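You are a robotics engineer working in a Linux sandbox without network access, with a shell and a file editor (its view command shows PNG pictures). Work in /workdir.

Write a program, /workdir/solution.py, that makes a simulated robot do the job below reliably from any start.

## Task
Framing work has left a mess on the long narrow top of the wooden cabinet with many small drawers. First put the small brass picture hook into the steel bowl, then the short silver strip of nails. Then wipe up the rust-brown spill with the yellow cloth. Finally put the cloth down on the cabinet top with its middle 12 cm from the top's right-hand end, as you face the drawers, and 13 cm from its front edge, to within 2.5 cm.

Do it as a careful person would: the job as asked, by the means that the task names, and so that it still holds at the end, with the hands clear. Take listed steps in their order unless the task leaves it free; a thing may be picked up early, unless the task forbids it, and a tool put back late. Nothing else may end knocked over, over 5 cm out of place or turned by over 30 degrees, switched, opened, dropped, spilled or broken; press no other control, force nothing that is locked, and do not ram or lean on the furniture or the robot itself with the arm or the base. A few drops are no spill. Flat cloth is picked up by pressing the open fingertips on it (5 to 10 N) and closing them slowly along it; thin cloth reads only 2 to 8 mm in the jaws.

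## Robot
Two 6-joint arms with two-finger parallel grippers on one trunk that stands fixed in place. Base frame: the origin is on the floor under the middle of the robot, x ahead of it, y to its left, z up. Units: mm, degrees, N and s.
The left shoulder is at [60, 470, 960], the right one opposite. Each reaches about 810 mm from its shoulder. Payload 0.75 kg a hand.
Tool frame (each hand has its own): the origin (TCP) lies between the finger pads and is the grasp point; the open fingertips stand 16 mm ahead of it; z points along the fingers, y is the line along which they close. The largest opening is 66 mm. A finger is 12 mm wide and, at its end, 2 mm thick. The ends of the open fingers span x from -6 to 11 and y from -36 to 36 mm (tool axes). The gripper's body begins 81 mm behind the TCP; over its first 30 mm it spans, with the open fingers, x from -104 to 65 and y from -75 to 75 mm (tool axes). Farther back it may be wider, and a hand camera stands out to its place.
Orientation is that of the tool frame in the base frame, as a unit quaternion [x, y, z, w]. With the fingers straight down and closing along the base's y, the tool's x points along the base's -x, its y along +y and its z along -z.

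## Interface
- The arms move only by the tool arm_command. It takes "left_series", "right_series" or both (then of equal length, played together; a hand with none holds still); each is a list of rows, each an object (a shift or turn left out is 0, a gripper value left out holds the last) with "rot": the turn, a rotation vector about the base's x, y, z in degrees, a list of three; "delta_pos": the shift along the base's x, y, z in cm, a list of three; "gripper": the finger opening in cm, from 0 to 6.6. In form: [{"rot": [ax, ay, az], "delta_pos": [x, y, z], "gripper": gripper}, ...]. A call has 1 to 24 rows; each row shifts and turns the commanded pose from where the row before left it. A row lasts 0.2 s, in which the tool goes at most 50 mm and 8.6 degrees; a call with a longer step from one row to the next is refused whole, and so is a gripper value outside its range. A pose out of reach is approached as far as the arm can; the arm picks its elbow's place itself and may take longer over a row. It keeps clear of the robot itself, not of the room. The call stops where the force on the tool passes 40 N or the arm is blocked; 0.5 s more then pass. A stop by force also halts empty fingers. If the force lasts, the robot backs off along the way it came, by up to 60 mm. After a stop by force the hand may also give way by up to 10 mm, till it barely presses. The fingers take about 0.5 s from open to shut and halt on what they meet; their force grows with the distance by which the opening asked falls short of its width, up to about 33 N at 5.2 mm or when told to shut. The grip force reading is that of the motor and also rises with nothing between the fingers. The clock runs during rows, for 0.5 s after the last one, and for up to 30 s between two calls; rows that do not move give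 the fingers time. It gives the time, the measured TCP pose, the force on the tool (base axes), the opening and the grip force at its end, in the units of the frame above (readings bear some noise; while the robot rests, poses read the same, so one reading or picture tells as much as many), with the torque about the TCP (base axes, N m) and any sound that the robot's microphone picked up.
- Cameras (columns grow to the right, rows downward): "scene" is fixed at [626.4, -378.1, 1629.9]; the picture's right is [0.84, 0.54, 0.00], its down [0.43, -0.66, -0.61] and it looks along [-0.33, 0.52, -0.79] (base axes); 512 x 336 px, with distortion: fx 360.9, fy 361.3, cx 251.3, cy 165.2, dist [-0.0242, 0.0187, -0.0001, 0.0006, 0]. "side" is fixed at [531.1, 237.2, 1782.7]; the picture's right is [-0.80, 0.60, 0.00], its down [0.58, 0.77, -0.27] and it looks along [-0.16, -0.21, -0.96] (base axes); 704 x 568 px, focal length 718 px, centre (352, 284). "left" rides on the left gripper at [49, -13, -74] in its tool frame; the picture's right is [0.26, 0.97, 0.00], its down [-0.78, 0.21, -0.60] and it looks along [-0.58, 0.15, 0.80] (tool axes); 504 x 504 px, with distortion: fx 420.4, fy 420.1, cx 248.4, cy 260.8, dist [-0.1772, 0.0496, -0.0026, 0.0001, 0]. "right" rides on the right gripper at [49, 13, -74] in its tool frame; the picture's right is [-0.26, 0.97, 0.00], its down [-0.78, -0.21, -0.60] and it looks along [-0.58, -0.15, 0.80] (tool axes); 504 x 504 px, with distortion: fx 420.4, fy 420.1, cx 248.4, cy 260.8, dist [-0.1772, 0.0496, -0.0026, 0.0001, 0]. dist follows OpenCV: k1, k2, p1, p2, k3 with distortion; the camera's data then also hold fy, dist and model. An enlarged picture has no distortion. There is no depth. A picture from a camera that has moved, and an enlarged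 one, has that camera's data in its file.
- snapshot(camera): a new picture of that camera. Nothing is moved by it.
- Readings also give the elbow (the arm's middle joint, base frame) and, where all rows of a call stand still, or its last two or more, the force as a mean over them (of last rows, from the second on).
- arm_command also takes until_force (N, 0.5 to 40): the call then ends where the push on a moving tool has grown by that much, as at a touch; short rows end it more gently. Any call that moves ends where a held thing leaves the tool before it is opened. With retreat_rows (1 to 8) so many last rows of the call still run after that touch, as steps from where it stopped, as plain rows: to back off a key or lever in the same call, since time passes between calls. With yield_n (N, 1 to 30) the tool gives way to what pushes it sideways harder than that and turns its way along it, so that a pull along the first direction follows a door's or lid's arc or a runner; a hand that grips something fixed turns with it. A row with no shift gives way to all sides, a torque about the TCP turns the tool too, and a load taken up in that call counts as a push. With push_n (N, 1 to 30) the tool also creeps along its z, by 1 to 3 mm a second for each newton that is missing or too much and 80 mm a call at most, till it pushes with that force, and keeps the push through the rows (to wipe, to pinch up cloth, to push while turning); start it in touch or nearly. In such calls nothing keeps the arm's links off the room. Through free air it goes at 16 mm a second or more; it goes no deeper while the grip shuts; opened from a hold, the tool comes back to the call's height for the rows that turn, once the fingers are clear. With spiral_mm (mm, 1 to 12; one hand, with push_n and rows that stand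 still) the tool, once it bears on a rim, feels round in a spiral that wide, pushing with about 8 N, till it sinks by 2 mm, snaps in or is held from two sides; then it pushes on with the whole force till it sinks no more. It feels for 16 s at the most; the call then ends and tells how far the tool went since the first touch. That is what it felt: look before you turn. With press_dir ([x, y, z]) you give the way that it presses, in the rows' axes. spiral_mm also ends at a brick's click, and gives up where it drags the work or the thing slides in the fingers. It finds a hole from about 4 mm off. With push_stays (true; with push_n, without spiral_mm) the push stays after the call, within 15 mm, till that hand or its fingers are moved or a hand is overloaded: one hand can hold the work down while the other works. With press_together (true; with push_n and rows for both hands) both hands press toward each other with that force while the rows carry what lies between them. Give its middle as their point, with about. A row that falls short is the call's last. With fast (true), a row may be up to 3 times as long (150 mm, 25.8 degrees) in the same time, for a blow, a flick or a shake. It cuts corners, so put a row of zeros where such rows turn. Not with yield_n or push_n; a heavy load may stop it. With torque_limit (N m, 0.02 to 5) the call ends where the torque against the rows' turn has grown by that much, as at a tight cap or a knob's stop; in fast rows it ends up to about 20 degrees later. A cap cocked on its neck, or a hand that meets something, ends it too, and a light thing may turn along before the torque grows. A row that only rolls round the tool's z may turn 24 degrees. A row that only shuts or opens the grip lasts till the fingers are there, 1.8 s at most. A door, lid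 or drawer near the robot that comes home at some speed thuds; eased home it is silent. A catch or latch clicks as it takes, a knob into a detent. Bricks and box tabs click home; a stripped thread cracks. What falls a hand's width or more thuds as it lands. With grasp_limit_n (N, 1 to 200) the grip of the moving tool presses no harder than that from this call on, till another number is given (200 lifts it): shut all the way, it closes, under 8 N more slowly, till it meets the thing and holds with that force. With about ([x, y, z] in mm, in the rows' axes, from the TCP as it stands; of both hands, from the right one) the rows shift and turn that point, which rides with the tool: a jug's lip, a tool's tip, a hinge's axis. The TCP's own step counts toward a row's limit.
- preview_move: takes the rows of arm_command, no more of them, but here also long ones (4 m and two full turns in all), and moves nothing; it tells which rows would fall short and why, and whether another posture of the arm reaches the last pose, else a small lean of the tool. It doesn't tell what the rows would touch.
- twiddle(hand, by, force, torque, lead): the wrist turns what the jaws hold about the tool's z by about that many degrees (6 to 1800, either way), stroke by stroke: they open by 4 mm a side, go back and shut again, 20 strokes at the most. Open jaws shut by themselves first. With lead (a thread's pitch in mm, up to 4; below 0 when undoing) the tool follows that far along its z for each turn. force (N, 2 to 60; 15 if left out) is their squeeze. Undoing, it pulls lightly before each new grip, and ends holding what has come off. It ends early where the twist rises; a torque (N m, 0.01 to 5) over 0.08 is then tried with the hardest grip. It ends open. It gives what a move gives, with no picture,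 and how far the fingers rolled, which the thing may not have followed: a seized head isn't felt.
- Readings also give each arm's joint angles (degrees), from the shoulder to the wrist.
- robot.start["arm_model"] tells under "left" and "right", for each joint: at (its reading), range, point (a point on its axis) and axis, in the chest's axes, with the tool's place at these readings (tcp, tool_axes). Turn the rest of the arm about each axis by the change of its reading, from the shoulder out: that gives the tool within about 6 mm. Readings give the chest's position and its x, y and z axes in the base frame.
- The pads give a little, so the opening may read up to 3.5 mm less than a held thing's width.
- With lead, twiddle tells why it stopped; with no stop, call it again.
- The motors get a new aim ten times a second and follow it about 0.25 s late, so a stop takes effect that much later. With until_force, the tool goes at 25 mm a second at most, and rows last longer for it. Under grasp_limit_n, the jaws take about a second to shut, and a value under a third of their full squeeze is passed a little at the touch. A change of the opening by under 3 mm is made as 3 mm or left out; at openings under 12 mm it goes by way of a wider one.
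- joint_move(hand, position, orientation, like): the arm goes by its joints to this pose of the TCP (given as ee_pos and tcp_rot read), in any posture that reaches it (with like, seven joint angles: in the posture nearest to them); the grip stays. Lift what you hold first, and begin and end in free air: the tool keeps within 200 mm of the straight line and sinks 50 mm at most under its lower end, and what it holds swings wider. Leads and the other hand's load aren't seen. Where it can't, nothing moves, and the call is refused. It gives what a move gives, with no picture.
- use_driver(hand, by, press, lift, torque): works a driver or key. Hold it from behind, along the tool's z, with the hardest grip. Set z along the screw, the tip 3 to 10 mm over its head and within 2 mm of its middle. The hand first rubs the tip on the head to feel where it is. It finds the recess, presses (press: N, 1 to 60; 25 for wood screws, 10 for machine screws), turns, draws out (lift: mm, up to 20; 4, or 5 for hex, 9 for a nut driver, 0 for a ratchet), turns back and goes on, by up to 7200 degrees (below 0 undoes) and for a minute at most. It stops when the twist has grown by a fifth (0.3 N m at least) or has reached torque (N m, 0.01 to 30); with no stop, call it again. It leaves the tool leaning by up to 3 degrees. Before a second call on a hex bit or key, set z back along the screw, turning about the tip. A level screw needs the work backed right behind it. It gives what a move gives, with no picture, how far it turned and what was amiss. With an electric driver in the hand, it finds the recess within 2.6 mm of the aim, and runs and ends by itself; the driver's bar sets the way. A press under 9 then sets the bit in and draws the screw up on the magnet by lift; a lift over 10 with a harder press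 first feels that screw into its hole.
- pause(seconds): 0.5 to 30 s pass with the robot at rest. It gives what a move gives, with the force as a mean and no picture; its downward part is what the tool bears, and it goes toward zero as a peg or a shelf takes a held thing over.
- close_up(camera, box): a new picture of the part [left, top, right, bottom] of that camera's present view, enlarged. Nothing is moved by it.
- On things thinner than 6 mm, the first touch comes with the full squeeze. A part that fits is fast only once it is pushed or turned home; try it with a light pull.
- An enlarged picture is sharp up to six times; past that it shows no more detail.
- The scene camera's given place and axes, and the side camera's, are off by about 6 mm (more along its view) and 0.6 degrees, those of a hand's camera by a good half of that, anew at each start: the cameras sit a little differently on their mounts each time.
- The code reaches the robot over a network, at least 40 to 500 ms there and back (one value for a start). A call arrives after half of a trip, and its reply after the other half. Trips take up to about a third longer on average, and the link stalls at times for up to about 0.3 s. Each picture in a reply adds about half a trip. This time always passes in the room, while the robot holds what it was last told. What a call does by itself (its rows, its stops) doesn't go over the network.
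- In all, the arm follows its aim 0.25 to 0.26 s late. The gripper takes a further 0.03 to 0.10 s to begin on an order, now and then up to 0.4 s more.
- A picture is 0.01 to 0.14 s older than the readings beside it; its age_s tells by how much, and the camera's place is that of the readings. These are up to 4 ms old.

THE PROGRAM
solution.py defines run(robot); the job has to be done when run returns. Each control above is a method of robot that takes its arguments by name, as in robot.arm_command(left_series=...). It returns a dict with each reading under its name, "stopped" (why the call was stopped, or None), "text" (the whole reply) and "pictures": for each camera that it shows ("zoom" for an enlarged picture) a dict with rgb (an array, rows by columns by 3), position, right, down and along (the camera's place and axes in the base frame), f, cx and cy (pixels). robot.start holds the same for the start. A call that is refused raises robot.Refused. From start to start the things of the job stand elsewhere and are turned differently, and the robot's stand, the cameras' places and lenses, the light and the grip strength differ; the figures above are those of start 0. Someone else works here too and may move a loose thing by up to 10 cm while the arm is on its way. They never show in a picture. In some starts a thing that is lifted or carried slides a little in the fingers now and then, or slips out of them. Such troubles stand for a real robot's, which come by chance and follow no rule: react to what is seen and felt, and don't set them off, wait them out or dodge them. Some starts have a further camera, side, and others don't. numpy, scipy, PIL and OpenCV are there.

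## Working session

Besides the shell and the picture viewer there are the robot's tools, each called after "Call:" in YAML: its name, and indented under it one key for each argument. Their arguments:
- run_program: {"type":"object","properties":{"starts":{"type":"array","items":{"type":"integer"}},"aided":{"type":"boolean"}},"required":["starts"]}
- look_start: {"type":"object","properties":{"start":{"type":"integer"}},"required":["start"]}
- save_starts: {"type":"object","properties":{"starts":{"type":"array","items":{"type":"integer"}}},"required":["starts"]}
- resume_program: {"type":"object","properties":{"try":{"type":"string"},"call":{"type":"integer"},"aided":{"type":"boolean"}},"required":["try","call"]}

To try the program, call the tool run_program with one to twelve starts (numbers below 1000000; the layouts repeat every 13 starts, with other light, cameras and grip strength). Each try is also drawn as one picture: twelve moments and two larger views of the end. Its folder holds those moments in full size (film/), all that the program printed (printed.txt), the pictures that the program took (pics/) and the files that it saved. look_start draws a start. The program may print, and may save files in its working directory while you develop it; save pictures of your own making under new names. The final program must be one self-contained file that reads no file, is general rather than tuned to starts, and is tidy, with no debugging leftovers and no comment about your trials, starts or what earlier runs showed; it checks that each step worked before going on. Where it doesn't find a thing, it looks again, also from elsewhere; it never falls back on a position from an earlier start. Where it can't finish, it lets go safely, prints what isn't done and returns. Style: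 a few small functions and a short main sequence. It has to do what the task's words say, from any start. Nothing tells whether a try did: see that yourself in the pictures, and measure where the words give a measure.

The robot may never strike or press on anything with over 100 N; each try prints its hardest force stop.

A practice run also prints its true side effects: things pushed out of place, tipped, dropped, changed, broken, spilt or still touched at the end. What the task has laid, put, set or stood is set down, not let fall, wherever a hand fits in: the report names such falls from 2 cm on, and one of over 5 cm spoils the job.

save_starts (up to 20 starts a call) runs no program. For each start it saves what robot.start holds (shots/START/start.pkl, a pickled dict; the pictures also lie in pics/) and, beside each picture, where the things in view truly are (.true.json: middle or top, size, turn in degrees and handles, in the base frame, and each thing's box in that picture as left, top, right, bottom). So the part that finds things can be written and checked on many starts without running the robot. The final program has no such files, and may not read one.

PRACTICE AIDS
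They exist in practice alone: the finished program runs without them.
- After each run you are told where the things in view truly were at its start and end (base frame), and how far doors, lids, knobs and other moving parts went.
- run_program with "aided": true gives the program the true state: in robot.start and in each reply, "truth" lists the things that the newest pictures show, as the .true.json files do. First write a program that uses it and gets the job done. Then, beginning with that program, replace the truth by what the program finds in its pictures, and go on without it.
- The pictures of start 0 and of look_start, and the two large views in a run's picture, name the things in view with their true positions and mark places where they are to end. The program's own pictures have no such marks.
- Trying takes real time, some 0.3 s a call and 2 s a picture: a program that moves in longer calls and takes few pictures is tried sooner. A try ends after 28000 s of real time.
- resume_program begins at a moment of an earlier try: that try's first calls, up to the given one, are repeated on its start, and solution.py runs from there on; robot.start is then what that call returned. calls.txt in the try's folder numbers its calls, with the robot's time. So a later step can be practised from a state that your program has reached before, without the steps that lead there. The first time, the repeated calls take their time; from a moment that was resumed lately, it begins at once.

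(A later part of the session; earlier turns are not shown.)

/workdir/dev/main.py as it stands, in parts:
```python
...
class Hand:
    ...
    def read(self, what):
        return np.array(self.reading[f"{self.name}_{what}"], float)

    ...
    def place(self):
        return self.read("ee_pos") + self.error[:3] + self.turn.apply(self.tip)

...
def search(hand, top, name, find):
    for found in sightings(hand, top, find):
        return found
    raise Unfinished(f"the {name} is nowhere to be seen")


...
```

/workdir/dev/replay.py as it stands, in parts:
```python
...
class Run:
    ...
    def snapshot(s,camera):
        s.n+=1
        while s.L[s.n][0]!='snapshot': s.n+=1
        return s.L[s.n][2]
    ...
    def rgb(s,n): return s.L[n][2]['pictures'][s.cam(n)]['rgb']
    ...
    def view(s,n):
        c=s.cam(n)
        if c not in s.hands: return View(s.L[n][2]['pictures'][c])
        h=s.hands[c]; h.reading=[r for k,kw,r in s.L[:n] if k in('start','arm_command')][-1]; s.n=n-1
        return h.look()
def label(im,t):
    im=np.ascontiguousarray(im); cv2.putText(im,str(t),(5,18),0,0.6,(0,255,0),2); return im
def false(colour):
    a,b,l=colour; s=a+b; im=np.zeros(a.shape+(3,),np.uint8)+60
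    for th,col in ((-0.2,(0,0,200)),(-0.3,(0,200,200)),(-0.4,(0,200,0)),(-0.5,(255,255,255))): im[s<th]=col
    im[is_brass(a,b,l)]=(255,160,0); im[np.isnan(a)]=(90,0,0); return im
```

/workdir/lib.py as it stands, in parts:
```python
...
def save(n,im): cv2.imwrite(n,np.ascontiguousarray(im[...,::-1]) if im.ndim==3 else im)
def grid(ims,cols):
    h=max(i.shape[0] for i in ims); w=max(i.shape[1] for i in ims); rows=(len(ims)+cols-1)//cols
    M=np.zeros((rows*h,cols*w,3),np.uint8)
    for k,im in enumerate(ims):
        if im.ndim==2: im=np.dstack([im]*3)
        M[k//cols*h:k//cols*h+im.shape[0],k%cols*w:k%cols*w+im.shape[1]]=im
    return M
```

Call:
run_program:
  starts: [2,4,5,7,8,9,10,11,12]
  aided: true

```text
start 2: the program ran to its end; ended at 240 s after 143 calls; force stops 0; side effects: none; picture: runs/011_start2/film.png
truly, at the start (base frame, mm): picture hook middle [417.0, 108.0, 865.0], turned 178.0 degrees; weighing bowl middle [431.0, 312.0, 888.0], turned 93.0 degrees; nail strip middle [460.0, 9.0, 863.0], turned -180.0 degrees; chamois cloth middle [493.0, -123.0, 859.0], its own corners [[415.0, -40.0, 864.0], [410.0, -196.0, 859.0], [567.0, -204.0, 860.0], [572.0, -46.0, 859.0]], 100% lying open; glaze library top top [490.0, 500.0, 858.0], turned -90.0 degrees; deep teal drawer middle [447.0, 105.0, 780.0], slid to 0.0 (shut 0.0, open 172.0); deep cream drawer middle [447.0, -53.0, 780.0], slid to 0.0 (shut 0.0, open 172.0); deep black drawer middle [447.0, 263.0, 780.0], slid to 0.0 (shut 0.0, open 172.0); deep grey drawer middle [447.0, -211.0, 780.0], slid to 0.0 (shut 0.0, open 172.0); deep red drawer middle [447.0, 421.0, 780.0], slid to 0.0 (shut 0.0, open 172.0); mid teal drawer middle [447.0, 105.0, 687.0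], slid to 0.0 (shut 0.0, open 172.0); mid cream drawer middle [447.0, -53.0, 687.0], slid to 0.0 (shut 0.0, open 172.0)
truly, at the end (base frame, mm): picture hook middle [438.0, 323.0, 871.0], turned 158.0 degrees; weighing bowl middle [431.0, 308.0, 888.0], turned 94.0 degrees; nail strip middle [429.0, 296.0, 869.0], turned 157.0 degrees; chamois cloth middle [469.0, -128.0, 859.0], its own corners [[385.0, -52.0, 863.0], [392.0, -207.0, 859.0], [549.0, -203.0, 860.0], [542.0, -46.0, 859.0]], 100% lying open; glaze library top top [490.0, 500.0, 858.0], turned -90.0 degrees; deep grey drawer middle [447.0, -211.0, 780.0], slid to 0.0 (shut 0.0, open 172.0); deep cream drawer middle [447.0, -53.0, 780.0], slid to 0.0 (shut 0.0, open 172.0); mid grey drawer middle [447.0, -211.0, 687.0], slid to 0.0 (shut 0.0, open 172.0); mid cream drawer middle [447.0, -53.0, 687.0], slid to 0.0 (shut 0.0, open 172.0); deep teal drawer middle [447.0, 105.0, 780.0], slid to 0.0 (shut 0.0, open 172.0); canvas cloth middle [789.0, -248.0, 861.0], its own corners [[915.0, -404.0, 862.0], [917.0, -106.0, 861.0], [673.0, -98.0, 861.0], [671.0, -396.0, 862.0]], 100% lying open; mid teal drawer middle [447.0, 105.0, 687.0], slid to 0.0 (shut 0.0, open 172.0); soft grey drawer middle [447.0, -211.0, 594.0], slid to 0.0 (shut 0.0, open 172.0); soft cream drawer middle [447.0, -53.0, 594.0], slid to 0.0 (shut 0.0, open 172.0); deep black drawer middle [447.0, 263.0, 780.0], slid to 0.0 (shut 0.0, open 172.0); soft teal drawer middle [447.0, 105.0, 594.0], slid to 0.0 (shut 0.0, open 172.0)
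truly, parts that move: deep teal drawer slides from 0 (shut) to 172 (open) mm: 0 at the start, 0 to 0 on the way, 0 at the end; deep cream drawer slides from 0 (shut) to 172 (open) mm: 0 at the start, 0 to 0 on the way, 0 at the end; deep black drawer slides from 0 (shut) to 172 (open) mm: 0 at the start, 0 to 0 on the way, 0 at the end; deep grey drawer slides from 0 (shut) to 172 (open) mm: 0 at the start, 0 to 0 on the way, 0 at the end; deep red drawer slides from 0 (shut) to 172 (open) mm: 0 at the start, 0 to 0 on the way, 0 at the end; mid teal drawer slides from 0 (shut) to 172 (open) mm: 0 at the start, 0 to 0 on the way, 0 at the end; mid cream drawer slides from 0 (shut) to 172 (open) mm: 0 at the start, 0 to 0 on the way, 0 at the end; mid grey drawer slides from 0 (shut) to 172 (open) mm: 0 at the start, 0 to 0 on the way, 0 at the end
Stopped: the cloth couldn't be found or pinched up. Not done: wipe up the spill; put the cloth in its place

start 4: the program ran to its end; ended at 277 s after 147 calls; force stops 0; side effects: none; picture: runs/011_start4/film.png
truly, at the start (base frame, mm): picture hook middle [435.0, 77.0, 865.0], turned 149.0 degrees; weighing bowl middle [469.0, 208.0, 888.0], turned -136.0 degrees; nail strip middle [403.0, 9.0, 863.0], turned -156.0 degrees; chamois cloth middle [493.0, -173.0, 859.0], its own corners [[415.0, -90.0, 864.0], [410.0, -246.0, 859.0], [567.0, -254.0, 860.0], [572.0, -97.0, 859.0]], 100% lying open; glaze library top top [490.0, 450.0, 858.0], turned -90.0 degrees; deep cream drawer middle [447.0, -103.0, 780.0], slid to 0.0 (shut 0.0, open 172.0); deep teal drawer middle [447.0, 55.0, 780.0], slid to 0.0 (shut 0.0, open 172.0); deep black drawer middle [447.0, 213.0, 780.0], slid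 to 0.0 (shut 0.0, open 172.0); deep grey drawer middle [447.0, -261.0, 780.0], slid to 0.0 (shut 0.0, open 172.0)
truly, at the end (base frame, mm): picture hook middle [472.0, 217.0, 871.0], turned 147.0 degrees; weighing bowl middle [464.0, 205.0, 888.0], turned -136.0 degrees; nail strip middle [463.0, 191.0, 869.0], turned 147.0 degrees; chamois cloth middle [466.0, -193.0, 859.0], its own corners [[403.0, -99.0, 864.0], [372.0, -252.0, 859.0], [526.0, -285.0, 860.0], [556.0, -131.0, 859.0]], 100% lying open; glaze library top top [490.0, 450.0, 858.0], turned -90.0 degrees; deep grey drawer middle [447.0, -261.0, 780.0], slid to 0.0 (shut 0.0, open 172.0); deep cream drawer middle [447.0, -103.0, 780.0], slid to 0.0 (shut 0.0, open 172.0); mid grey drawer middle [447.0, -261.0, 687.0], slid to 0.0 (shut 0.0, open 172.0); mid cream drawer middle [447.0, -103.0, 687.0], slid to 0.0 (shut 0.0, open 172.0); deep teal drawer middle [447.0, 55.0, 780.0], slid to 0.0 (shut 0.0, open 172.0); canvas cloth middle [789.0, -298.0, 861.0], its own corners [[915.0, -454.0, 862.0], [917.0, -156.0, 861.0], [673.0, -148.0, 861.0], [671.0, -446.0, 862.0]], 100% lying open; deep black drawer middle [447.0, 213.0, 780.0], slid to 0.0 (shut 0.0, open 172.0); soft grey drawer middle [447.0, -261.0, 594.0], slid to 0.0 (shut 0.0, open 172.0); mid teal drawer middle [447.0, 55.0, 687.0], slid to 0.0 (shut 0.0, open 172.0); soft cream drawer middle [447.0, -103.0, 594.0], slid to 0.0 (shut 0.0, open 172.0); deep red drawer middle [447.0, 371.0, 780.0], slid to 0.0 (shut 0.0, open 172.0)
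truly, parts that move: deep cream drawer slides from 0 (shut) to 172 (open) mm: 0 at the start, 0 to 0 on the way, 0 at the end; deep teal drawer slides from 0 (shut) to 172 (open) mm: 0 at the start, 0 to 0 on the way, 0 at the end; deep black drawer slides from 0 (shut) to 172 (open) mm: 0 at the start, 0 to 0 on the way, 0 at the end; deep grey drawer slides from 0 (shut) to 172 (open) mm: 0 at the start, 0 to 0 on the way, 0 at the end; mid grey drawer slides from 0 (shut) to 172 (open) mm: 0 at the start, 0 to 0 on the way, 0 at the end; mid cream drawer slides from 0 (shut) to 172 (open) mm: 0 at the start, 0 to 0 on the way, 0 at the end; soft grey drawer slides from 0 (shut) to 172 (open) mm: 0 at the start, 0 to 0 on the way, 0 at the end; deep red drawer slides from 0 (shut) to 172 (open) mm: 0 at the start, 0 to 0 on the way, 0 at the end
Stopped: the cloth couldn't be found or pinched up. Not done: wipe up the spill; put the cloth in its place

start 5: the program ran to its end; ended at 166 s after 96 calls; force stops 0; side effects: none; picture: runs/011_start5/film.png
truly, at the start (base frame, mm): picture hook middle [380.0, 231.0, 865.0], turned 40.0 degrees; weighing bowl middle [533.0, 204.0, 888.0], turned -17.0 degrees; nail strip middle [386.0, -9.0, 863.0], turned 50.0 degrees; chamois cloth middle [493.0, -123.0, 859.0], its own corners [[415.0, -40.0, 864.0], [410.0, -196.0, 859.0], [567.0, -204.0, 860.0], [572.0, -46.0, 859.0]], 100% lying open; glaze library top top [490.0, 500.0, 858.0], turned -90.0 degrees; deep teal drawer middle [447.0, 105.0, 780.0], slid to 0.0 (shut 0.0, open 172.0); deep cream drawer middle [447.0, -53.0, 780.0], slid to 0.0 (shut 0.0, open 172.0); deep grey drawer middle [447.0, -211.0, 780.0], slid to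 0.0 (shut 0.0, open 172.0); deep black drawer middle [447.0, 263.0, 780.0], slid to 0.0 (shut 0.0, open 172.0)
truly, at the end (base frame, mm): picture hook middle [537.0, 224.0, 871.0], turned -28.0 degrees; weighing bowl middle [533.0, 205.0, 888.0], turned -17.0 degrees; nail strip middle [528.0, 200.0, 869.0], turned 151.0 degrees; chamois cloth middle [489.0, -192.0, 862.0], its own corners [[416.0, -112.0, 861.0], [403.0, -259.0, 866.0], [554.0, -276.0, 859.0], [569.0, -119.0, 860.0]], 97% lying open; glaze library top top [490.0, 500.0, 858.0], turned -90.0 degrees; deep teal drawer middle [447.0, 105.0, 780.0], slid to 0.0 (shut 0.0, open 172.0); deep black drawer middle [447.0, 263.0, 780.0], slid to 0.0 (shut 0.0, open 172.0); deep cream drawer middle [447.0, -53.0, 780.0], slid to 0.0 (shut 0.0, open 172.0); deep grey drawer middle [447.0, -211.0, 780.0], slid to 0.0 (shut 0.0, open 172.0); mid teal drawer middle [447.0, 105.0, 687.0], slid to 0.0 (shut 0.0, open 172.0)
truly, parts that move: deep teal drawer slides from 0 (shut) to 172 (open) mm: 0 at the start, 0 to 0 on the way, 0 at the end; deep cream drawer slides from 0 (shut) to 172 (open) mm: 0 at the start, 0 to 0 on the way, 0 at the end; deep grey drawer slides from 0 (shut) to 172 (open) mm: 0 at the start, 0 to 0 on the way, 0 at the end; deep black drawer slides from 0 (shut) to 172 (open) mm: 0 at the start, 0 to 0 on the way, 0 at the end; mid grey drawer slides from 0 (shut) to 172 (open) mm: 0 at the start, 0 to 0 on the way, 0 at the end; mid cream drawer slides from 0 (shut) to 172 (open) mm: 0 at the start, 0 to 0 on the way, 0 at the end; mid teal drawer slides from 0 (shut) to 172 (open) mm: 0 at the start, 0 to 0 on the way, 0 at the end; mid black drawer slides from 0 (shut) to 172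 (open) mm: 0 at the start, 0 to 0 on the way, 0 at the end
All done.

start 7: the program ran to its end; ended at 209 s after 114 calls; force stops 0; side effects: none; picture: runs/011_start7/film.png
truly, at the start (base frame, mm): picture hook middle [394.0, 68.0, 865.0], turned -129.0 degrees; weighing bowl middle [442.0, 223.0, 888.0], turned -142.0 degrees; nail strip middle [444.0, -68.0, 863.0], turned -5.0 degrees; chamois cloth middle [493.0, -173.0, 859.0], its own corners [[415.0, -90.0, 864.0], [410.0, -246.0, 859.0], [567.0, -254.0, 860.0], [572.0, -97.0, 859.0]], 100% lying open; glaze library top top [490.0, 450.0, 858.0], turned -90.0 degrees; deep teal drawer middle [447.0, 55.0, 780.0], slid to 0.0 (shut 0.0, open 172.0); deep black drawer middle [447.0, 213.0, 780.0], slid to 0.0 (shut 0.0, open 172.0); deep cream drawer middle [447.0, -103.0, 780.0], slid to 0.0 (shut 0.0, open 172.0); deep grey drawer middle [447.0, -261.0, 780.0], slid to 0.0 (shut 0.0, open 172.0); mid teal drawer middle [447.0, 55.0, 687.0], slid to 0.0 (shut 0.0, open 172.0)
truly, at the end (base frame, mm): picture hook middle [446.0, 241.0, 871.0], turned -31.0 degrees; weighing bowl middle [441.0, 225.0, 888.0], turned -141.0 degrees; nail strip middle [433.0, 220.0, 869.0], turned -32.0 degrees; chamois cloth middle [483.0, -238.0, 862.0], its own corners [[407.0, -167.0, 860.0], [395.0, -301.0, 864.0], [548.0, -321.0, 859.0], [563.0, -165.0, 859.0]], 95% lying open; glaze library top top [490.0, 450.0, 858.0], turned -90.0 degrees; deep teal drawer middle [447.0, 55.0, 780.0], slid to 0.0 (shut 0.0, open 172.0); deep black drawer middle [447.0, 213.0, 780.0], slid to 0.0 (shut 0.0, open 172.0); deep grey drawer middle [447.0, -261.0, 780.0], slid to 0.0 (shut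 0.0, open 172.0); deep cream drawer middle [447.0, -103.0, 780.0], slid to 0.0 (shut 0.0, open 172.0); deep red drawer middle [447.0, 371.0, 780.0], slid to 0.0 (shut 0.0, open 172.0); mid teal drawer middle [447.0, 55.0, 687.0], slid to 0.0 (shut 0.0, open 172.0)
truly, parts that move: deep teal drawer slides from 0 (shut) to 172 (open) mm: 0 at the start, 0 to 0 on the way, 0 at the end; deep black drawer slides from 0 (shut) to 172 (open) mm: 0 at the start, 0 to 0 on the way, 0 at the end; deep cream drawer slides from 0 (shut) to 172 (open) mm: 0 at the start, 0 to 0 on the way, 0 at the end; deep grey drawer slides from 0 (shut) to 172 (open) mm: 0 at the start, 0 to 0 on the way, 0 at the end; mid teal drawer slides from 0 (shut) to 172 (open) mm: 0 at the start, 0 to 0 on the way, 0 at the end; mid grey drawer slides from 0 (shut) to 172 (open) mm: 0 at the start, 0 to 0 on the way, 0 at the end; mid cream drawer slides from 0 (shut) to 172 (open) mm: 0 at the start, 0 to 0 on the way, 0 at the end; soft grey drawer slides from 0 (shut) to 172 (open) mm: 0 at the start, 0 to 0 on the way, 0 at the end
All done.

start 8: the program ran to its end; ended at 279 s after 172 calls; force stops 0; side effects: none; picture: runs/011_start8/film.png
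truly, at the start (base frame, mm): picture hook middle [510.0, 176.0, 865.0], turned 100.0 degrees; weighing bowl middle [520.0, 287.0, 888.0], turned -111.0 degrees; nail strip middle [456.0, 32.0, 863.0], turned 125.0 degrees; chamois cloth middle [543.0, -123.0, 859.0], its own corners [[465.0, -40.0, 864.0], [460.0, -196.0, 859.0], [617.0, -204.0, 860.0], [622.0, -46.0, 859.0]], 100% lying open; glaze library top top [540.0, 500.0, 858.0], turned -90.0 degrees; brayer roller middle [540.0, 850.0, 878.0], turned to 0.3 degrees (shut 0.0, open 360.0); deep white drawer middle [497.0, 737.0, 780.0], slid to 0.0 (shut 0.0, open 172.0); narrow ink brayer middle [540.0, 924.0, 870.0], turned -90.0 degrees; dipping tongs middle [538.0, 524.0, 862.0], turned -90.0 degrees; dipping tongs leg middle [541.0, 521.0, 862.0], turned to 0.0 degrees (shut 0.0, open 40.0); deep brown drawer middle [497.0, 895.0, 780.0], slid to 0.0 (shut 0.0, open 172.0); deep yellow drawer middle [497.0, 579.0, 780.0], slid to 0.0 (shut 0.0, open 172.0); deep cream drawer middle [497.0, -53.0, 780.0], slid to 0.0 (shut 0.0, open 172.0); deep grey drawer middle [497.0, -211.0, 780.0], slid to 0.0 (shut 0.0, open 172.0); deep teal drawer middle [497.0, 105.0, 780.0], slid to 0.0 (shut 0.0, open 172.0); mid white drawer middle [497.0, 737.0, 687.0], slid to 0.0 (shut 0.0, open 172.0)
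truly, at the end (base frame, mm): picture hook middle [538.0, 297.0, 871.0], turned 159.0 degrees; weighing bowl middle [520.0, 288.0, 888.0], turned -111.0 degrees; nail strip middle [516.0, 279.0, 869.0], turned 159.0 degrees; chamois cloth middle [521.0, -130.0, 859.0], its own corners [[415.0, -89.0, 863.0], [477.0, -231.0, 859.0], [622.0, -171.0, 860.0], [559.0, -27.0, 859.0]], 100% lying open; glaze library top top [540.0, 500.0, 858.0], turned -90.0 degrees; deep grey drawer middle [497.0, -211.0, 780.0], slid to 0.0 (shut 0.0, open 172.0); deep cream drawer middle [497.0, -53.0, 780.0], slid to 0.0 (shut 0.0, open 172.0); mid grey drawer middle [497.0, -211.0, 687.0], slid to 0.0 (shut 0.0, open 172.0); mid cream drawer middle [497.0, -53.0, 687.0], slid to 0.0 (shut 0.0, open 172.0); deep teal drawer middle [497.0, 105.0, 780.0], slid to 0.0 (shut 0.0, open 172.0); canvas cloth middle [839.0, -248.0, 861.0], its own corners [[965.0, -404.0, 862.0], [967.0, -106.0, 861.0], [723.0, -98.0, 861.0], [721.0, -396.0, 862.0]], 100% lying open; mid teal drawer middle [497.0, 105.0, 687.0], slid to 0.0 (shut 0.0, open 172.0); soft grey drawer middle [497.0, -211.0, 594.0], slid to 0.0 (shut 0.0, open 172.0); soft cream drawer middle [497.0, -53.0, 594.0], slid to 0.0 (shut 0.0, open 172.0); deep black drawer middle [497.0, 263.0, 780.0], slid to 0.0 (shut 0.0, open 172.0); soft teal drawer middle [497.0, 105.0, 594.0], slid to 0.0 (shut 0.0, open 172.0)
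truly, parts that move: brayer roller turns from 0 (shut) to 360 (open) degrees: 0.3 at the start, 0.3 to 0.3 on the way, 0.3 at the end; deep white drawer slides from 0 (shut) to 172 (open) mm: 0 at the start, 0 to 0 on the way, 0 at the end; dipping tongs leg turns from 0 (shut) to 40 (open) degrees: 0 at the start, 0 to 0 on the way, 0 at the end; deep brown drawer slides from 0 (shut) to 172 (open) mm: 0 at the start, 0 to 0 on the way, 0 at the end; deep yellow drawer slides from 0 (shut) to 172 (open) mm: 0 at the start, 0 to 0 on the way, 0 at the end; deep cream drawer slides from 0 (shut) to 172 (open) mm: 0 at the start, 0 to 0 on the way, 0 at the end; deep grey drawer slides from 0 (shut) to 172 (open) mm: 0 at the start, 0 to 0 on the way, 0 at the end; deep teal drawer slides from 0 (shut) to 172 (open) mm: 0 at the start, 0 to 0 on the way, 0 at the end
Stopped: the cloth couldn't be found or pinched up. Not done: wipe up the spill; put the cloth in its place

start 9: the program ran to its end; ended at 154 s after 90 calls; force stops 0; side effects: none; picture: runs/011_start9/film.png
truly, at the start (base frame, mm): picture hook middle [431.0, 102.0, 865.0], turned 17.0 degrees; weighing bowl middle [587.0, 189.0, 888.0], turned 48.0 degrees; nail strip middle [444.0, 34.0, 863.0], turned -59.0 degrees; chamois cloth middle [543.0, -173.0, 859.0], its own corners [[465.0, -90.0, 864.0], [460.0, -246.0, 859.0], [617.0, -254.0, 860.0], [622.0, -97.0, 859.0]], 100% lying open; glaze library top top [540.0, 450.0, 858.0], turned -90.0 degrees; deep cream drawer middle [497.0, -103.0, 780.0], slid to 0.0 (shut 0.0, open 172.0); deep teal drawer middle [497.0, 55.0, 780.0], slid to 0.0 (shut 0.0, open 172.0); deep black drawer middle [497.0, 213.0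, 780.0], slid to 0.0 (shut 0.0, open 172.0); deep grey drawer middle [497.0, -261.0, 780.0], slid to 0.0 (shut 0.0, open 172.0)
truly, at the end (base frame, mm): picture hook middle [591.0, 204.0, 871.0], turned -22.0 degrees; weighing bowl middle [586.0, 196.0, 888.0], turned 45.0 degrees; nail strip middle [581.0, 187.0, 869.0], turned -28.0 degrees; chamois cloth middle [544.0, -243.0, 863.0], its own corners [[477.0, -157.0, 861.0], [459.0, -311.0, 859.0], [615.0, -323.0, 859.0], [613.0, -167.0, 865.0]], 96% lying open; glaze library top top [540.0, 450.0, 858.0], turned -90.0 degrees; deep teal drawer middle [497.0, 55.0, 780.0], slid to 0.0 (shut 0.0, open 172.0); deep black drawer middle [497.0, 213.0, 780.0], slid to 0.0 (shut 0.0, open 172.0); deep grey drawer middle [497.0, -261.0, 780.0], slid to 0.0 (shut 0.0, open 172.0); deep cream drawer middle [497.0, -103.0, 780.0], slid to 0.0 (shut 0.0, open 172.0)
truly, parts that move: deep cream drawer slides from 0 (shut) to 172 (open) mm: 0 at the start, 0 to 0 on the way, 0 at the end; deep teal drawer slides from 0 (shut) to 172 (open) mm: 0 at the start, 0 to 0 on the way, 0 at the end; deep black drawer slides from 0 (shut) to 172 (open) mm: 0 at the start, 0 to 0 on the way, 0 at the end; deep grey drawer slides from 0 (shut) to 172 (open) mm: 0 at the start, 0 to 0 on the way, 0 at the end; mid grey drawer slides from 0 (shut) to 172 (open) mm: 0 at the start, 0 to 0 on the way, 0 at the end; mid cream drawer slides from 0 (shut) to 172 (open) mm: 0 at the start, 0 to 0 on the way, 0 at the end; mid teal drawer slides from 0 (shut) to 172 (open) mm: 0 at the start, 0 to 0 on the way, 0 at the end; mid black drawer slides from 0 (shut) to 172 (open) mm: 0 at the start, 0 to 0 on the way, 0 at the end
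All done.

start 10: the program ran to its end; ended at 152 s after 92 calls; force stops 0; side effects: none; picture: runs/011_start10/film.png
truly, at the start (base frame, mm): picture hook middle [412.0, 87.0, 865.0], turned 5.0 degrees; weighing bowl middle [487.0, 209.0, 888.0], turned -18.0 degrees; nail strip middle [385.0, 16.0, 863.0], turned 99.0 degrees; chamois cloth middle [493.0, -173.0, 859.0], its own corners [[415.0, -90.0, 864.0], [410.0, -246.0, 859.0], [567.0, -254.0, 860.0], [572.0, -97.0, 859.0]], 100% lying open; deep teal drawer middle [447.0, 55.0, 780.0], slid to 0.0 (shut 0.0, open 172.0); deep cream drawer middle [447.0, -103.0, 780.0], slid to 0.0 (shut 0.0, open 172.0); deep black drawer middle [447.0, 213.0, 780.0], slid to 0.0 (shut 0.0, open 172.0); deep grey drawer middle [447.0, -261.0, 780.0], slid to 0.0 (shut 0.0, open 172.0)
truly, at the end (base frame, mm): picture hook middle [490.0, 230.0, 871.0], turned -32.0 degrees; weighing bowl middle [486.0, 212.0, 888.0], turned -17.0 degrees; nail strip middle [481.0, 206.0, 869.0], turned 147.0 degrees; chamois cloth middle [488.0, -246.0, 862.0], its own corners [[426.0, -157.0, 863.0], [400.0, -311.0, 859.0], [556.0, -330.0, 860.0], [564.0, -174.0, 869.0]], 96% lying open; deep teal drawer middle [447.0, 55.0, 780.0], slid to 0.0 (shut 0.0, open 172.0); deep black drawer middle [447.0, 213.0, 780.0], slid to 0.0 (shut 0.0, open 172.0); deep grey drawer middle [447.0, -261.0, 780.0], slid to 0.0 (shut 0.0, open 172.0); deep cream drawer middle [447.0, -103.0, 780.0], slid to 0.0 (shut 0.0, open 172.0); deep red drawer middle [447.0, 371.0, 780.0], slid to 0.0 (shut 0.0, open 172.0)
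truly, parts that move: deep teal drawer slides from 0 (shut) to 172 (open) mm: 0 at the start, 0 to 0 on the way, 0 at the end; deep cream drawer slides from 0 (shut) to 172 (open) mm: 0 at the start, 0 to 0 on the way, 0 at the end; deep black drawer slides from 0 (shut) to 172 (open) mm: 0 at the start, 0 to 0 on the way, 0 at the end; deep grey drawer slides from 0 (shut) to 172 (open) mm: 0 at the start, 0 to 0 on the way, 0 at the end; mid grey drawer slides from 0 (shut) to 172 (open) mm: 0 at the start, 0 to 0 on the way, 0 at the end; mid cream drawer slides from 0 (shut) to 172 (open) mm: 0 at the start, 0 to 0 on the way, 0 at the end; soft grey drawer slides from 0 (shut) to 172 (open) mm: 0 at the start, 0 to 0 on the way, 0 at the end; deep red drawer slides from 0 (shut) to 172 (open) mm: 0 at the start, 0 to 0 on the way, 0 at the end
All done.

start 11: the program ran to its end; ended at 173 s after 112 calls; force stops 0; side effects: none; picture: runs/011_start11/film.png
truly, at the start (base frame, mm): picture hook middle [451.0, 78.0, 865.0], turned 65.0 degrees; weighing bowl middle [433.0, 255.0, 888.0], turned -166.0 degrees; nail strip middle [386.0, 107.0, 863.0], turned -125.0 degrees; chamois cloth middle [493.0, -173.0, 859.0], its own corners [[415.0, -90.0, 864.0], [410.0, -246.0, 859.0], [567.0, -254.0, 860.0], [572.0, -97.0, 859.0]], 100% lying open; glaze library top top [490.0, 450.0, 858.0], turned -90.0 degrees; deep cream drawer middle [447.0, -103.0, 780.0], slid to 0.0 (shut 0.0, open 172.0); deep teal drawer middle [447.0, 55.0, 780.0], slid to 0.0 (shut 0.0, open 172.0); deep black drawer middle [447.0, 213.0, 780.0], slid to 0.0 (shut 0.0, open 172.0); deep grey drawer middle [447.0, -261.0, 780.0], slid to 0.0 (shut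 0.0, open 172.0)
truly, at the end (base frame, mm): picture hook middle [447.0, 278.0, 871.0], turned 125.0 degrees; weighing bowl middle [426.0, 257.0, 888.0], turned -168.0 degrees; nail strip middle [418.0, 250.0, 869.0], turned -29.0 degrees; chamois cloth middle [494.0, -245.0, 862.0], its own corners [[422.0, -164.0, 862.0], [408.0, -310.0, 873.0], [557.0, -330.0, 859.0], [577.0, -174.0, 859.0]], 98% lying open; glaze library top top [490.0, 450.0, 858.0], turned -90.0 degrees; deep teal drawer middle [447.0, 55.0, 780.0], slid to 0.0 (shut 0.0, open 172.0); deep black drawer middle [447.0, 213.0, 780.0], slid to 0.0 (shut 0.0, open 172.0); deep grey drawer middle [447.0, -261.0, 780.0], slid to 0.0 (shut 0.0, open 172.0); deep cream drawer middle [447.0, -103.0, 780.0], slid to 0.0 (shut 0.0, open 172.0); deep red drawer middle [447.0, 371.0, 780.0], slid to 0.0 (shut 0.0, open 172.0); mid teal drawer middle [447.0, 55.0, 687.0], slid to 0.0 (shut 0.0, open 172.0)
truly, parts that move: deep cream drawer slides from 0 (shut) to 172 (open) mm: 0 at the start, 0 to 0 on the way, 0 at the end; deep teal drawer slides from 0 (shut) to 172 (open) mm: 0 at the start, 0 to 0 on the way, 0 at the end; deep black drawer slides from 0 (shut) to 172 (open) mm: 0 at the start, 0 to 0 on the way, 0 at the end; deep grey drawer slides from 0 (shut) to 172 (open) mm: 0 at the start, 0 to 0 on the way, 0 at the end; mid grey drawer slides from 0 (shut) to 172 (open) mm: 0 at the start, 0 to 0 on the way, 0 at the end; mid cream drawer slides from 0 (shut) to 172 (open) mm: 0 at the start, 0 to 0 on the way, 0 at the end; soft grey drawer slides from 0 (shut) to 172 (open) mm: 0 at the start, 0 to 0 on the way, 0 at the end; mid teal drawer slides from 0 (shut) to 172 (open) mm: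 0 at the start, 0 to 0 on the way, 0 at the end
All done.

start 12: the program ran to its end; ended at 194 s after 114 calls; force stops 0; side effects: none; picture: runs/011_start12/film.png
truly, at the start (base frame, mm): picture hook middle [425.0, -36.0, 865.0], turned 146.0 degrees; weighing bowl middle [416.0, 211.0, 888.0], turned -179.0 degrees; nail strip middle [400.0, 25.0, 863.0], turned 17.0 degrees; chamois cloth middle [493.0, -173.0, 859.0], its own corners [[415.0, -90.0, 864.0], [410.0, -246.0, 859.0], [567.0, -254.0, 860.0], [572.0, -97.0, 859.0]], 100% lying open; glaze library top top [490.0, 450.0, 858.0], turned -90.0 degrees; deep cream drawer middle [447.0, -103.0, 780.0], slid to 0.0 (shut 0.0, open 172.0); deep grey drawer middle [447.0, -261.0, 780.0], slid to 0.0 (shut 0.0, open 172.0); deep teal drawer middle [447.0, 55.0, 780.0], slid to 0.0 (shut 0.0, open 172.0); deep black drawer middle [447.0, 213.0, 780.0], slid to 0.0 (shut 0.0, open 172.0)
truly, at the end (base frame, mm): picture hook middle [425.0, 224.0, 871.0], turned 142.0 degrees; weighing bowl middle [420.0, 218.0, 888.0], turned 178.0 degrees; nail strip middle [410.0, 211.0, 869.0], turned -36.0 degrees; chamois cloth middle [484.0, -245.0, 863.0], its own corners [[461.0, -145.0, 861.0], [380.0, -280.0, 859.0], [518.0, -344.0, 859.0], [580.0, -200.0, 859.0]], 96% lying open; glaze library top top [490.0, 450.0, 858.0], turned -90.0 degrees; deep teal drawer middle [447.0, 55.0, 780.0], slid to 0.0 (shut 0.0, open 172.0); deep black drawer middle [447.0, 213.0, 780.0], slid to 0.0 (shut 0.0, open 172.0); deep grey drawer middle [447.0, -261.0, 780.0], slid to 0.0 (shut 0.0, open 172.0); deep cream drawer middle [447.0, -103.0, 780.0], slid to 0.0 (shut 0.0, open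 172.0); deep red drawer middle [447.0, 371.0, 780.0], slid to 0.0 (shut 0.0, open 172.0); mid teal drawer middle [447.0, 55.0, 687.0], slid to 0.0 (shut 0.0, open 172.0)
truly, parts that move: deep cream drawer slides from 0 (shut) to 172 (open) mm: 0 at the start, 0 to 0 on the way, 0 at the end; deep grey drawer slides from 0 (shut) to 172 (open) mm: 0 at the start, 0 to 0 on the way, 0 at the end; deep teal drawer slides from 0 (shut) to 172 (open) mm: 0 at the start, 0 to 0 on the way, 0 at the end; deep black drawer slides from 0 (shut) to 172 (open) mm: 0 at the start, 0 to 0 on the way, 0 at the end; mid grey drawer slides from 0 (shut) to 172 (open) mm: 0 at the start, 0 to 0 on the way, 0 at the end; mid cream drawer slides from 0 (shut) to 172 (open) mm: 0 at the start, 0 to 0 on the way, 0 at the end; soft grey drawer slides from 0 (shut) to 172 (open) mm: 0 at the start, 0 to 0 on the way, 0 at the end; deep red drawer slides from 0 (shut) to 172 (open) mm: 0 at the start, 0 to 0 on the way, 0 at the end
All done.
```

```bash
cd /workdir && python3 dev/sm.py 011 | grep -v '^   '; for i in 2 4 8 12 5 7; do echo == $i; sed -n '/^search (left, spill/,$p' runs/011_start$i/out.txt | grep -E ' r n(8 .*p 6|14)' | cut -c1-150 | head -6; done
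```

```text
2(2) top[2. 0. 1.] 0.3 257.3 stops 0 |B .30x .75 .61 .62 .48 .56 |H .83 .87 |N .87 .79 |in .74 .79 |pinch 0 wipes 0 cloth -
4(4) top[ 2. -2. 10.] 0.7 253.8 stops 0 |B .75 .63 .64 .54 .56 |H .79 .84 |N .87 .72 |in .68 .76 |pinch 0 wipes 0 cloth -
5(5) top[-7.  0. -2.] -0.9 260.0 stops 0 |B .32x .56 .45 .43 .40 .38 |H .87 .77 |N .91 .77 |in .82 .71 |pinch 1 wipes 1 cloth [ 6. -8.]
7(7) top[-5. -2. -4.] -0.8 262.1 stops 0 |B .78 .61 .61 .57 .57 |H .88 .86 |N .00x .00x .00x .90 .60 |in .85 .76 |pinch 2 wipes 1 cloth [-1. -3.]
8(8) top[ 1.  0. -3.] 0.1 259.3 stops 2 |B .17x .71 .49 .59 .55 .58 .47 .53 |H .93 .78 .93 .51 |N .88 .78 |in .00x .73 .77 |pinch 0 wipes 0 cloth -
9(9) top[-0.  0. -5.] 0.1 259.8 stops 0 |B .40 .42 .39 .46 .43 |H .85 .90 |N .89 .86 |in .83 .63 |pinch 1 wipes 1 cloth [12. -6.]
10(10) top[-0. -2. -2.] -0.1 264.4 stops 0 |B .73 .56 .52 .49 .49 |H .86 .87 |N .89 .87 |in .85 .72 |pinch 1 wipes 1 cloth [  6. -12.]
11(11) top[2. 1. 5.] 0.5 254.5 stops 0 |B .31x .92 .54 .56 .59 .66 |H .88 .76 |N .81 .01x .00x .08x .82 .66 |in .72 .77 |pinch 1 wipes 1 cloth [  6. -11.]
12(12) top[-2.  2. -4.] -0.2 258.7 stops 0 |B .81 .54 .53 .56 .62 |H .00x .00x .00x .88 .89 |N .87 .78 |in .83 .76 |pinch 2 wipes 1 cloth [-1. -6.]
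== 2
  #87 t133.8 r n8 d [0 0 0] g None p 6 -> [ 497.5 -117.5  869.8] [48.9 41.1  0.2] F [ 1 -1 11] w 65.9  
  #88 t137.6 r n14 d [0 0 0] g 0.0 p 6 -> [ 496.1 -114.7  868.8] [49.8 41.2 -0.5] F [-3 -2 10] w 0.0  
  #98 t154.3 r n8 d [0 0 0] g None p 6 -> [ 486.4 -113.   870.1] [49.  41.2  0.2] F [ 4  1 11] w 65.9  
  #99 t158.3 r n14 d [0 0 0] g 0.0 p 6 -> [ 484.  -110.1  869.1] [50.2 41.3 -0.5] F [-4 -2 11] w 0.0  
  #107 t170.3 r n8 d [0 0 0] g None p 6 -> [ 485.3 -127.2  870. ] [48.4 40.9  0.6] F [-1 -1 11] w 65.9  
  #108 t174.1 r n14 d [0 0 0] g 0.0 p 6 -> [ 484.7 -124.9  869.1] [49.4 41.1 -0.3] F [ 0  0 10] w 0.0  
== 4
  #88 t149.1 r n8 d [0 0 0] g None p 6 -> [ 501.5 -169.4  866.9] [47.9 41.1 -0.9] F [ 1 -1 11] w 65.8  
  #89 t151.7 r n8 d [0 0 0] g None p 6 -> [ 501.5 -169.6  866.6] [48.1 41.1 -1.1] F [-1  0  9] w 65.6  
  #90 t156.4 r n14 d [0 0 0] g 0.0 p 6 -> [ 502.5 -170.3  862.1] [46.9 41.1 -0.4] F [-1 -2 11] w 0.0  
  #98 t170.0 r n8 d [0 0 0] g None p 6 -> [ 488.5 -197.2  865.9] [47.3 40.8 -0.6] F [ 2  0 10] w 65.8  
  #99 t172.6 r n8 d [0 0 0] g None p 6 -> [ 488.4 -197.4  865.5] [47.5 40.9 -0.8] F [-1 -2 11] w 65.6  
  #100 t177.5 r n14 d [0 0 0] g 0.0 p 6 -> [ 490.1 -197.7  860.7] [46.9 41.2 -0.4] F [ 2  0 11] w 0.0  
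== 8
  #106 t155.5 r n8 d [0 0 0] g None p 6 -> [ 551.3 -117.1  872. ] [46.5 41.1 -0.2] F [-4 -4 10] w 65.8  
  #107 t160.5 r n14 d [0 0 0] g 0.0 p 6 -> [ 549.9 -113.5  870.6] [47.2 41.6 -0.6] F [-1 -1 12] w 0.0  
  #116 t174.4 r n8 d [0 0 0] g None p 6 -> [ 543.6 -119.4  871.6] [45.3 41.3  0.5] F [ 0 -1 11] w 65.8  
  #117 t178.9 r n14 d [0 0 0] g 0.0 p 6 -> [ 542.4 -116.2  870.5] [46.7 41.6 -0.3] F [-8 -3 11] w 0.0  
  #127 t194.6 r n8 d [0 0 0] g None p 6 -> [ 538.5 -123.6  871.9] [45.6 41.2  0.3] F [4 0 9] w 65.9  
  #128 t199.6 r n14 d [0 0 0] g 0.0 p 6 -> [ 537.1 -121.4  870.6] [46.8 41.6 -0.3] F [-2  0  9] w 0.0  
== 12
  #87 t125.1 r n8 d [0 0 0] g None p 6 -> [ 497.4 -167.   866.4] [45.4 41.1  0.5] F [ 0 -2 10] w 65.8  
  #88 t134.9 r n14 d [0 0 0] g 0.0 p 6 -> [ 497.2 -163.9  866.1] [46.5 41.6 -0.1] F [ 0 -1 11] w 3.0  
  #104 t167.8 r n8 d [0 0 0] g None p 6 -> [ 502.  -250.7  862.7] [45.4 43.5  0.4] F [-2 -1 10] w 65.6  
  #105 t170.1 r n8 d [0 0 0] g None p 6 -> [ 502.  -250.8  862.7] [45.4 43.6  0.4] F [-3 -1 11] w 65.7  
  #106 t181.2 r n14 d [0 0 0] g 0.0 p 6 -> [ 502.5 -249.8  862.1] [46.9 44.1 -0.5] F [-1  0 12] w 2.6  
== 5
  #83 t128.2 r n8 d [0 0 0] g None p 6 -> [ 492.9 -124.7  862.7] [49.  41.3  0.2] F [ 1  0 11] w 66.0  
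  #84 t130.6 r n8 d [0 0 0] g None p 6 -> [ 492.9 -124.8  862.6] [48.9 41.5  0.2] F [-1  0 11] w 66.0  
  #85 t139.4 r n14 d [0 0 0] g 0.0 p 6 -> [ 492.8 -123.6  862.9] [48.9 41.8  0.1] F [ 0  0 12] w 4.0  
== 7
  #86 t136.6 r n8 d [0 0 0] g None p 6 -> [ 496.3 -176.   858.1] [46.2 41.2 -0.3] F [ 0 -3 11] w 65.8  
  #87 t139.0 r n8 d [0 0 0] g None p 6 -> [ 496.4 -175.9  858.1] [46.2 41.2 -0.3] F [-1 -3 10] w 65.8  
  #88 t145.8 r n14 d [0 0 0] g 0.0 p 6 -> [ 497.4 -175.4  858.1] [46.7 41.6 -0.6] F [ 0 -1 10] w 2.4  
  #104 t181.3 r n8 d [0 0 0] g None p 6 -> [ 496.5 -257.3  861.2] [46.5 43.1 -0.6] F [-2 -1 11] w 66.0  
  #105 t183.7 r n8 d [0 0 0] g None p 6 -> [ 496.5 -257.3  861.1] [46.4 43.1 -0.6] F [-2 -1 11] w 66.0  
  #106 t195.9 r n14 d [0 0 0] g 0.0 p 6 -> [ 498.4 -258.2  860.7] [47.  43.1 -1.7] F [ 0 -1 11] w 2.0  
```

```bash
cd /workdir && python3 - <<'E'
import pickle,numpy as np,re
np.set_printoptions(precision=1,suppress=True,linewidth=220)
for d in ['011_start%d'%i for i in (2,4,8,5,7,9,10,11,12)]+['010_start%d'%i for i in (0,1,3,6)]:
    L=pickle.load(open(f'runs/{d}/log.pkl','rb')); print(d,re.search(r'right (\[.*?\])',open(f'runs/{d}/out.txt').read()).group(1)); k=0
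    for n,(c,kw,r) in enumerate(L):
        rows=kw.get('right_series')
        if rows and len(rows)==14 and rows[-1].get('gripper')==0:
            g=lambda r:[np.array(t['centre']) for t in r.get('truth') or [] if t['name'].startswith('cham')]
            b=[g(x[2]) for x in L[:n] if g(x[2])][-1]; a=[g(x[2]) for x in L[n:] if g(x[2])][0]
            print('   ',n,'w',r['right_width'],'dt%.1f'%(r['clock']-L[n-1][2]['clock']),'cloth',b[0],a[0]-b[0],'M',np.array(L[n-1][2]['right_moment'])*10,np.array(r['right_moment'])*10,'gf',r['right_gripper_force'])
            k+=1
            if k>2: break
E
```

```text
011_start2 [ 4.1 -1.5  6.1  3.6  1.8 -2.3]
    88 w 0.0 dt3.8 cloth [ 495. -121.  859.] [ 19. -15.   2.] M [0.4 4.6 2.1] [0.2 2.2 0.2] gf 16.6
    99 w 0.0 dt4.0 cloth [ 490. -121.  859.] [ 20. -16.   1.] M [0.5 5.1 2. ] [-1.   0.9  0.8] gf 16.3
    108 w 0.0 dt3.8 cloth [ 486. -122.  859.] [ 21. -15.   1.] M [0.5 5.1 2.1] [0.  3.1 1.1] gf 16.8
011_start4 [ 3.9 -2.4 -4.2 -7.  -1.3 -3.1]
    90 w 0.0 dt4.7 cloth [ 495. -171.  859.] [-25.  18.   0.] M [ 0.  -0.6  0.6] [-0.1  0.4  0.7] gf 25.8
    100 w 0.0 dt4.9 cloth [ 490. -175.  859.] [-22.  21.   0.] M [-0.4 -0.7  2.5] [0.4 0.6 1.5] gf 25.6
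    111 w 0.0 dt4.0 cloth [ 487. -177.  859.] [-24.  17.   0.] M [-0.9 -1.   2. ] [0.4 1.  2.2] gf 25.4
011_start8 [-3.5 -1.1  5.4  3.6  2.1  0.8]
    107 w 0.0 dt5.0 cloth [ 544. -122.  859.] [ 19. -19.   1.] M [0.8 2.7 1.5] [-0.4  3.3 -0.1] gf 18.9
    117 w 0.0 dt4.5 cloth [ 539. -123.  859.] [ 21. -19.   1.] M [2.3 4.7 0.6] [-0.8  0.8  0.4] gf 18.3
    128 w 0.0 dt5.0 cloth [ 536. -125.  860.] [ 24. -18.   0.] M [1.5 5.6 1.3] [ 0.7 -1.8 -0.2] gf 18.6
011_start5 [-6.2 -2.7 -6.6 -3.2 -3.7  3.8]
    85 w 4.0 dt8.8 cloth [ 495. -121.  859.] [-4.  1. 10.] M [-0.6  2.7  2.1] [-0.1  0.8  1.4] gf 4.5
011_start7 [-3.  -3.  -5.1  1.7 -3.  -2. ]
    88 w 2.4 dt6.8 cloth [ 496. -172.  859.] [ 0. -4. 10.] M [1.9 3.  1.2] [0.5 2.  1.3] gf 26.5
    106 w 2.0 dt12.2 cloth [ 489. -246.  861.] [  9. -10.   4.] M [2.4 3.2 1.3] [0.8 1.2 1.6] gf 26.1
011_start9 [ 2.3 -4.8  0.8  0.1  1.6 -0.6]
    79 w 2.4 dt10.0 cloth [ 544. -172.  859.] [-4.  4. 10.] M [-2.1  2.   1.6] [ 1.3 -0.1 -0.8] gf 16.9
011_start10 [-2.5  0.2 -5.5  0.1 -2.7  2.2]
    80 w 2.3 dt10.9 cloth [ 494. -171.  859.] [-1.  1.  8.] M [2.5 2.7 0.5] [-0.2 -3.8 -1. ] gf 32.5
011_start11 [10.5 -0.1  1.4  0.1 -1.1 -1.2]
    101 w 2.2 dt6.6 cloth [ 495. -172.  859.] [-7.  3. 10.] M [-0.5  2.4  2.4] [-0.7 -3.8 -2.1] gf 24.8
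011_start12 [-3.3 -1.4  1.3 -0.6  3.1  1.7]
    88 w 3.0 dt9.8 cloth [ 496. -170.  859.] [ 0.  0. 11.] M [3.  5.8 4. ] [1.  2.9 2.1] gf 8.7
    106 w 2.6 dt11.1 cloth [ 496. -249.  861.] [ 3. -2.  8.] M [2.6 2.9 0.9] [-1.3 -0.5 -1.1] gf 11.3
010_start0 [ 2.5 -1.7  1.9 -0.5 -1.3  1.3]
    88 w 2.6 dt8.8 cloth [ 495. -120.  859.] [-3.  1. 11.] M [-0.4  3.8  1.7] [0.3 1.2 0.3] gf 8.1
    105 w 2.3 dt4.5 cloth [ 488. -200.  863.] [-1. -2.  7.] M [1.8 2.8 2.4] [1.4 0.4 0.7] gf 22.1
    123 w 2.9 dt8.7 cloth [ 492. -178.  865.] [ 1. -1.  4.] M [2.6 2.6 0.5] [1.9 2.1 1.3] gf 5.9
010_start1 [ 7.2 -0.2  1.3 -2.1  2.   2. ]
    121 w 2.5 dt4.8 cloth [ 545. -122.  859.] [-3. -1. 11.] M [-2.2  3.3  2.6] [-0.7  0.8  0.7] gf 21.2
    138 w 2.2 dt6.6 cloth [ 534. -196.  861.] [ 0. -3.  8.] M [1.4 2.3 3.5] [-1.2 -1.6 -1.3] gf 32.9
    151 w 2.2 dt10.2 cloth [ 531. -180.  863.] [ 2. -3.  4.] M [0.7 1.1 3.1] [2.2 2.2 3.7] gf 32.8
010_start3 [-0.8 -0.9 -4.4 -3.9 -3.3  2.3]
    110 w 2.2 dt15.4 cloth [ 544. -121.  859.] [-3.  3. 11.] M [-3.   0.6  1.1] [ 0.  -2.3 -0.8] gf 33.2
    127 w 2.5 dt7.0 cloth [ 532. -193.  863.] [-3.  1.  6.] M [-1.7 -0.2  1.9] [-1.1 -1.5 -0.7] gf 24.5
    140 w 2.2 dt7.8 cloth [ 542. -174.  864.] [ 0. -1.  4.] M [-1.8 -0.3  2.1] [-0.5 -0.8  0.6] gf 33.2
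010_start6 [ 3.3 -0.9  2.4  0.2 -0.6 -3.3]
    101 w 1.3 dt6.4 cloth [ 545. -172.  859.] [-8.  7.  6.] M [-2.7  1.5  1.9] [-0.9 -0.8 -0.1] gf 33.1
    118 w 2.6 dt8.9 cloth [ 533. -248.  861.] [ 1. -4.  8.] M [-1.2  0.4  2.3] [-0.8 -1.7 -1.9] gf 15.2
```

```bash
cd /workdir && ls runs/011_start2 runs/011_start2/film | head -30; sed -n 86,92p runs/011_start2/calls.txt | cut -c1-300; python3 - <<'E'
import pickle
L=pickle.load(open('/workdir/runs/011_start2/log.pkl','rb'))
print(L[88][2]['text']); print(list(L[88][2].get('pictures',{})))
E
```

```text
runs/011_start2:
calls.txt
film
film.png
log.pkl
out.txt
pics
printed.txt
solution.py

runs/011_start2/film:
00_0s.png
01_19s.png
02_37s.png
03_55s.png
04_73s.png
05_92s.png
06_116s.png
07_138s.png
08_163s.png
09_184s.png
10_220s.png
11_240s.png
86 131.4 s arm_command
87 133.8 s arm_command
88 137.6 s arm_command
89 140.0 s arm_command
90 141.4 s arm_command
91 142.6 s arm_command
92 145.2 s arm_command
clock: 137.6
left_ee_pos: [321.3, 112.0, 1112.9]
left_tcp_rot: [0.142, 0.987, 0.009, 0.078]
left_ft_force: [-3.5, 5.8, -2.4]
left_mean force: [-3.71, 6.64, -3.53]
left_moment: [-0.17, -0.05, -0.1]
left_width: 65.9
left_gripper_force: 0.0
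left_joint angles: [57.2, 14.8, 0.0, 60.6, -7.5, 99.4, 39.3]
left_elbow: [132.9, 356.9, 1235.0]
right_ee_pos: [486.8, -122.9, 874.5]
right_tcp_rot: [-0.422, 0.84, 0.118, 0.319]
right_ft_force: [-3.5, -2.5, 10.2]
right_mean force: [-2.99, -1.57, 10.31]
right_moment: [0.02, 0.22, 0.02]
right_width: 0.0
right_gripper_force: 16.6
right_joint angles: [36.8, 25.3, 0.0, 101.1, 24.6, 15.7, -38.0]
right_elbow: [206.1, -361.2, 1205.8]
right joints allow a turn about the tool's z of: [210.0, -130.0]
chest position: [-0.3, 0.1, 960.0]
chest axes: [[1.0, 0.0, 0.0002], [0.0, 1.0, -0.0001], [-0.0002, 0.0001, 1.0]]
[]
```

```bash
cd /workdir && cat > dev/t10.py <<'E'
exec(open('dev/replay.py').read())
import sys,re
ims=[]
for d in sys.argv[1:]:
    R=Run(d); txt=open(f'runs/{d}/out.txt').read()
    ns=[(int(n),float(s)) for n,s in re.findall(r'#(\d+) snapshot.*\n(\S+) find_bowl',txt)]
    ns=sorted([x for x in ns if R.view(x[0]).place[2]<1110],key=lambda x:x[1])[:2]
    for n,s in ns:
        v=R.view(n); ims+=[label(cv2.resize(R.rgb(n),(380,380),interpolation=cv2.INTER_AREA),f'{d[9:]} {n} {s}'),cv2.resize(false(np.moveaxis(v.colour,-1,0)),(380,380),interpolation=cv2.INTER_AREA)]
save('v/a.png',grid(ims,4))
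E
python3 dev/t10.py 010_start1 011_start5 011_start9
```

```text
(no output)
```

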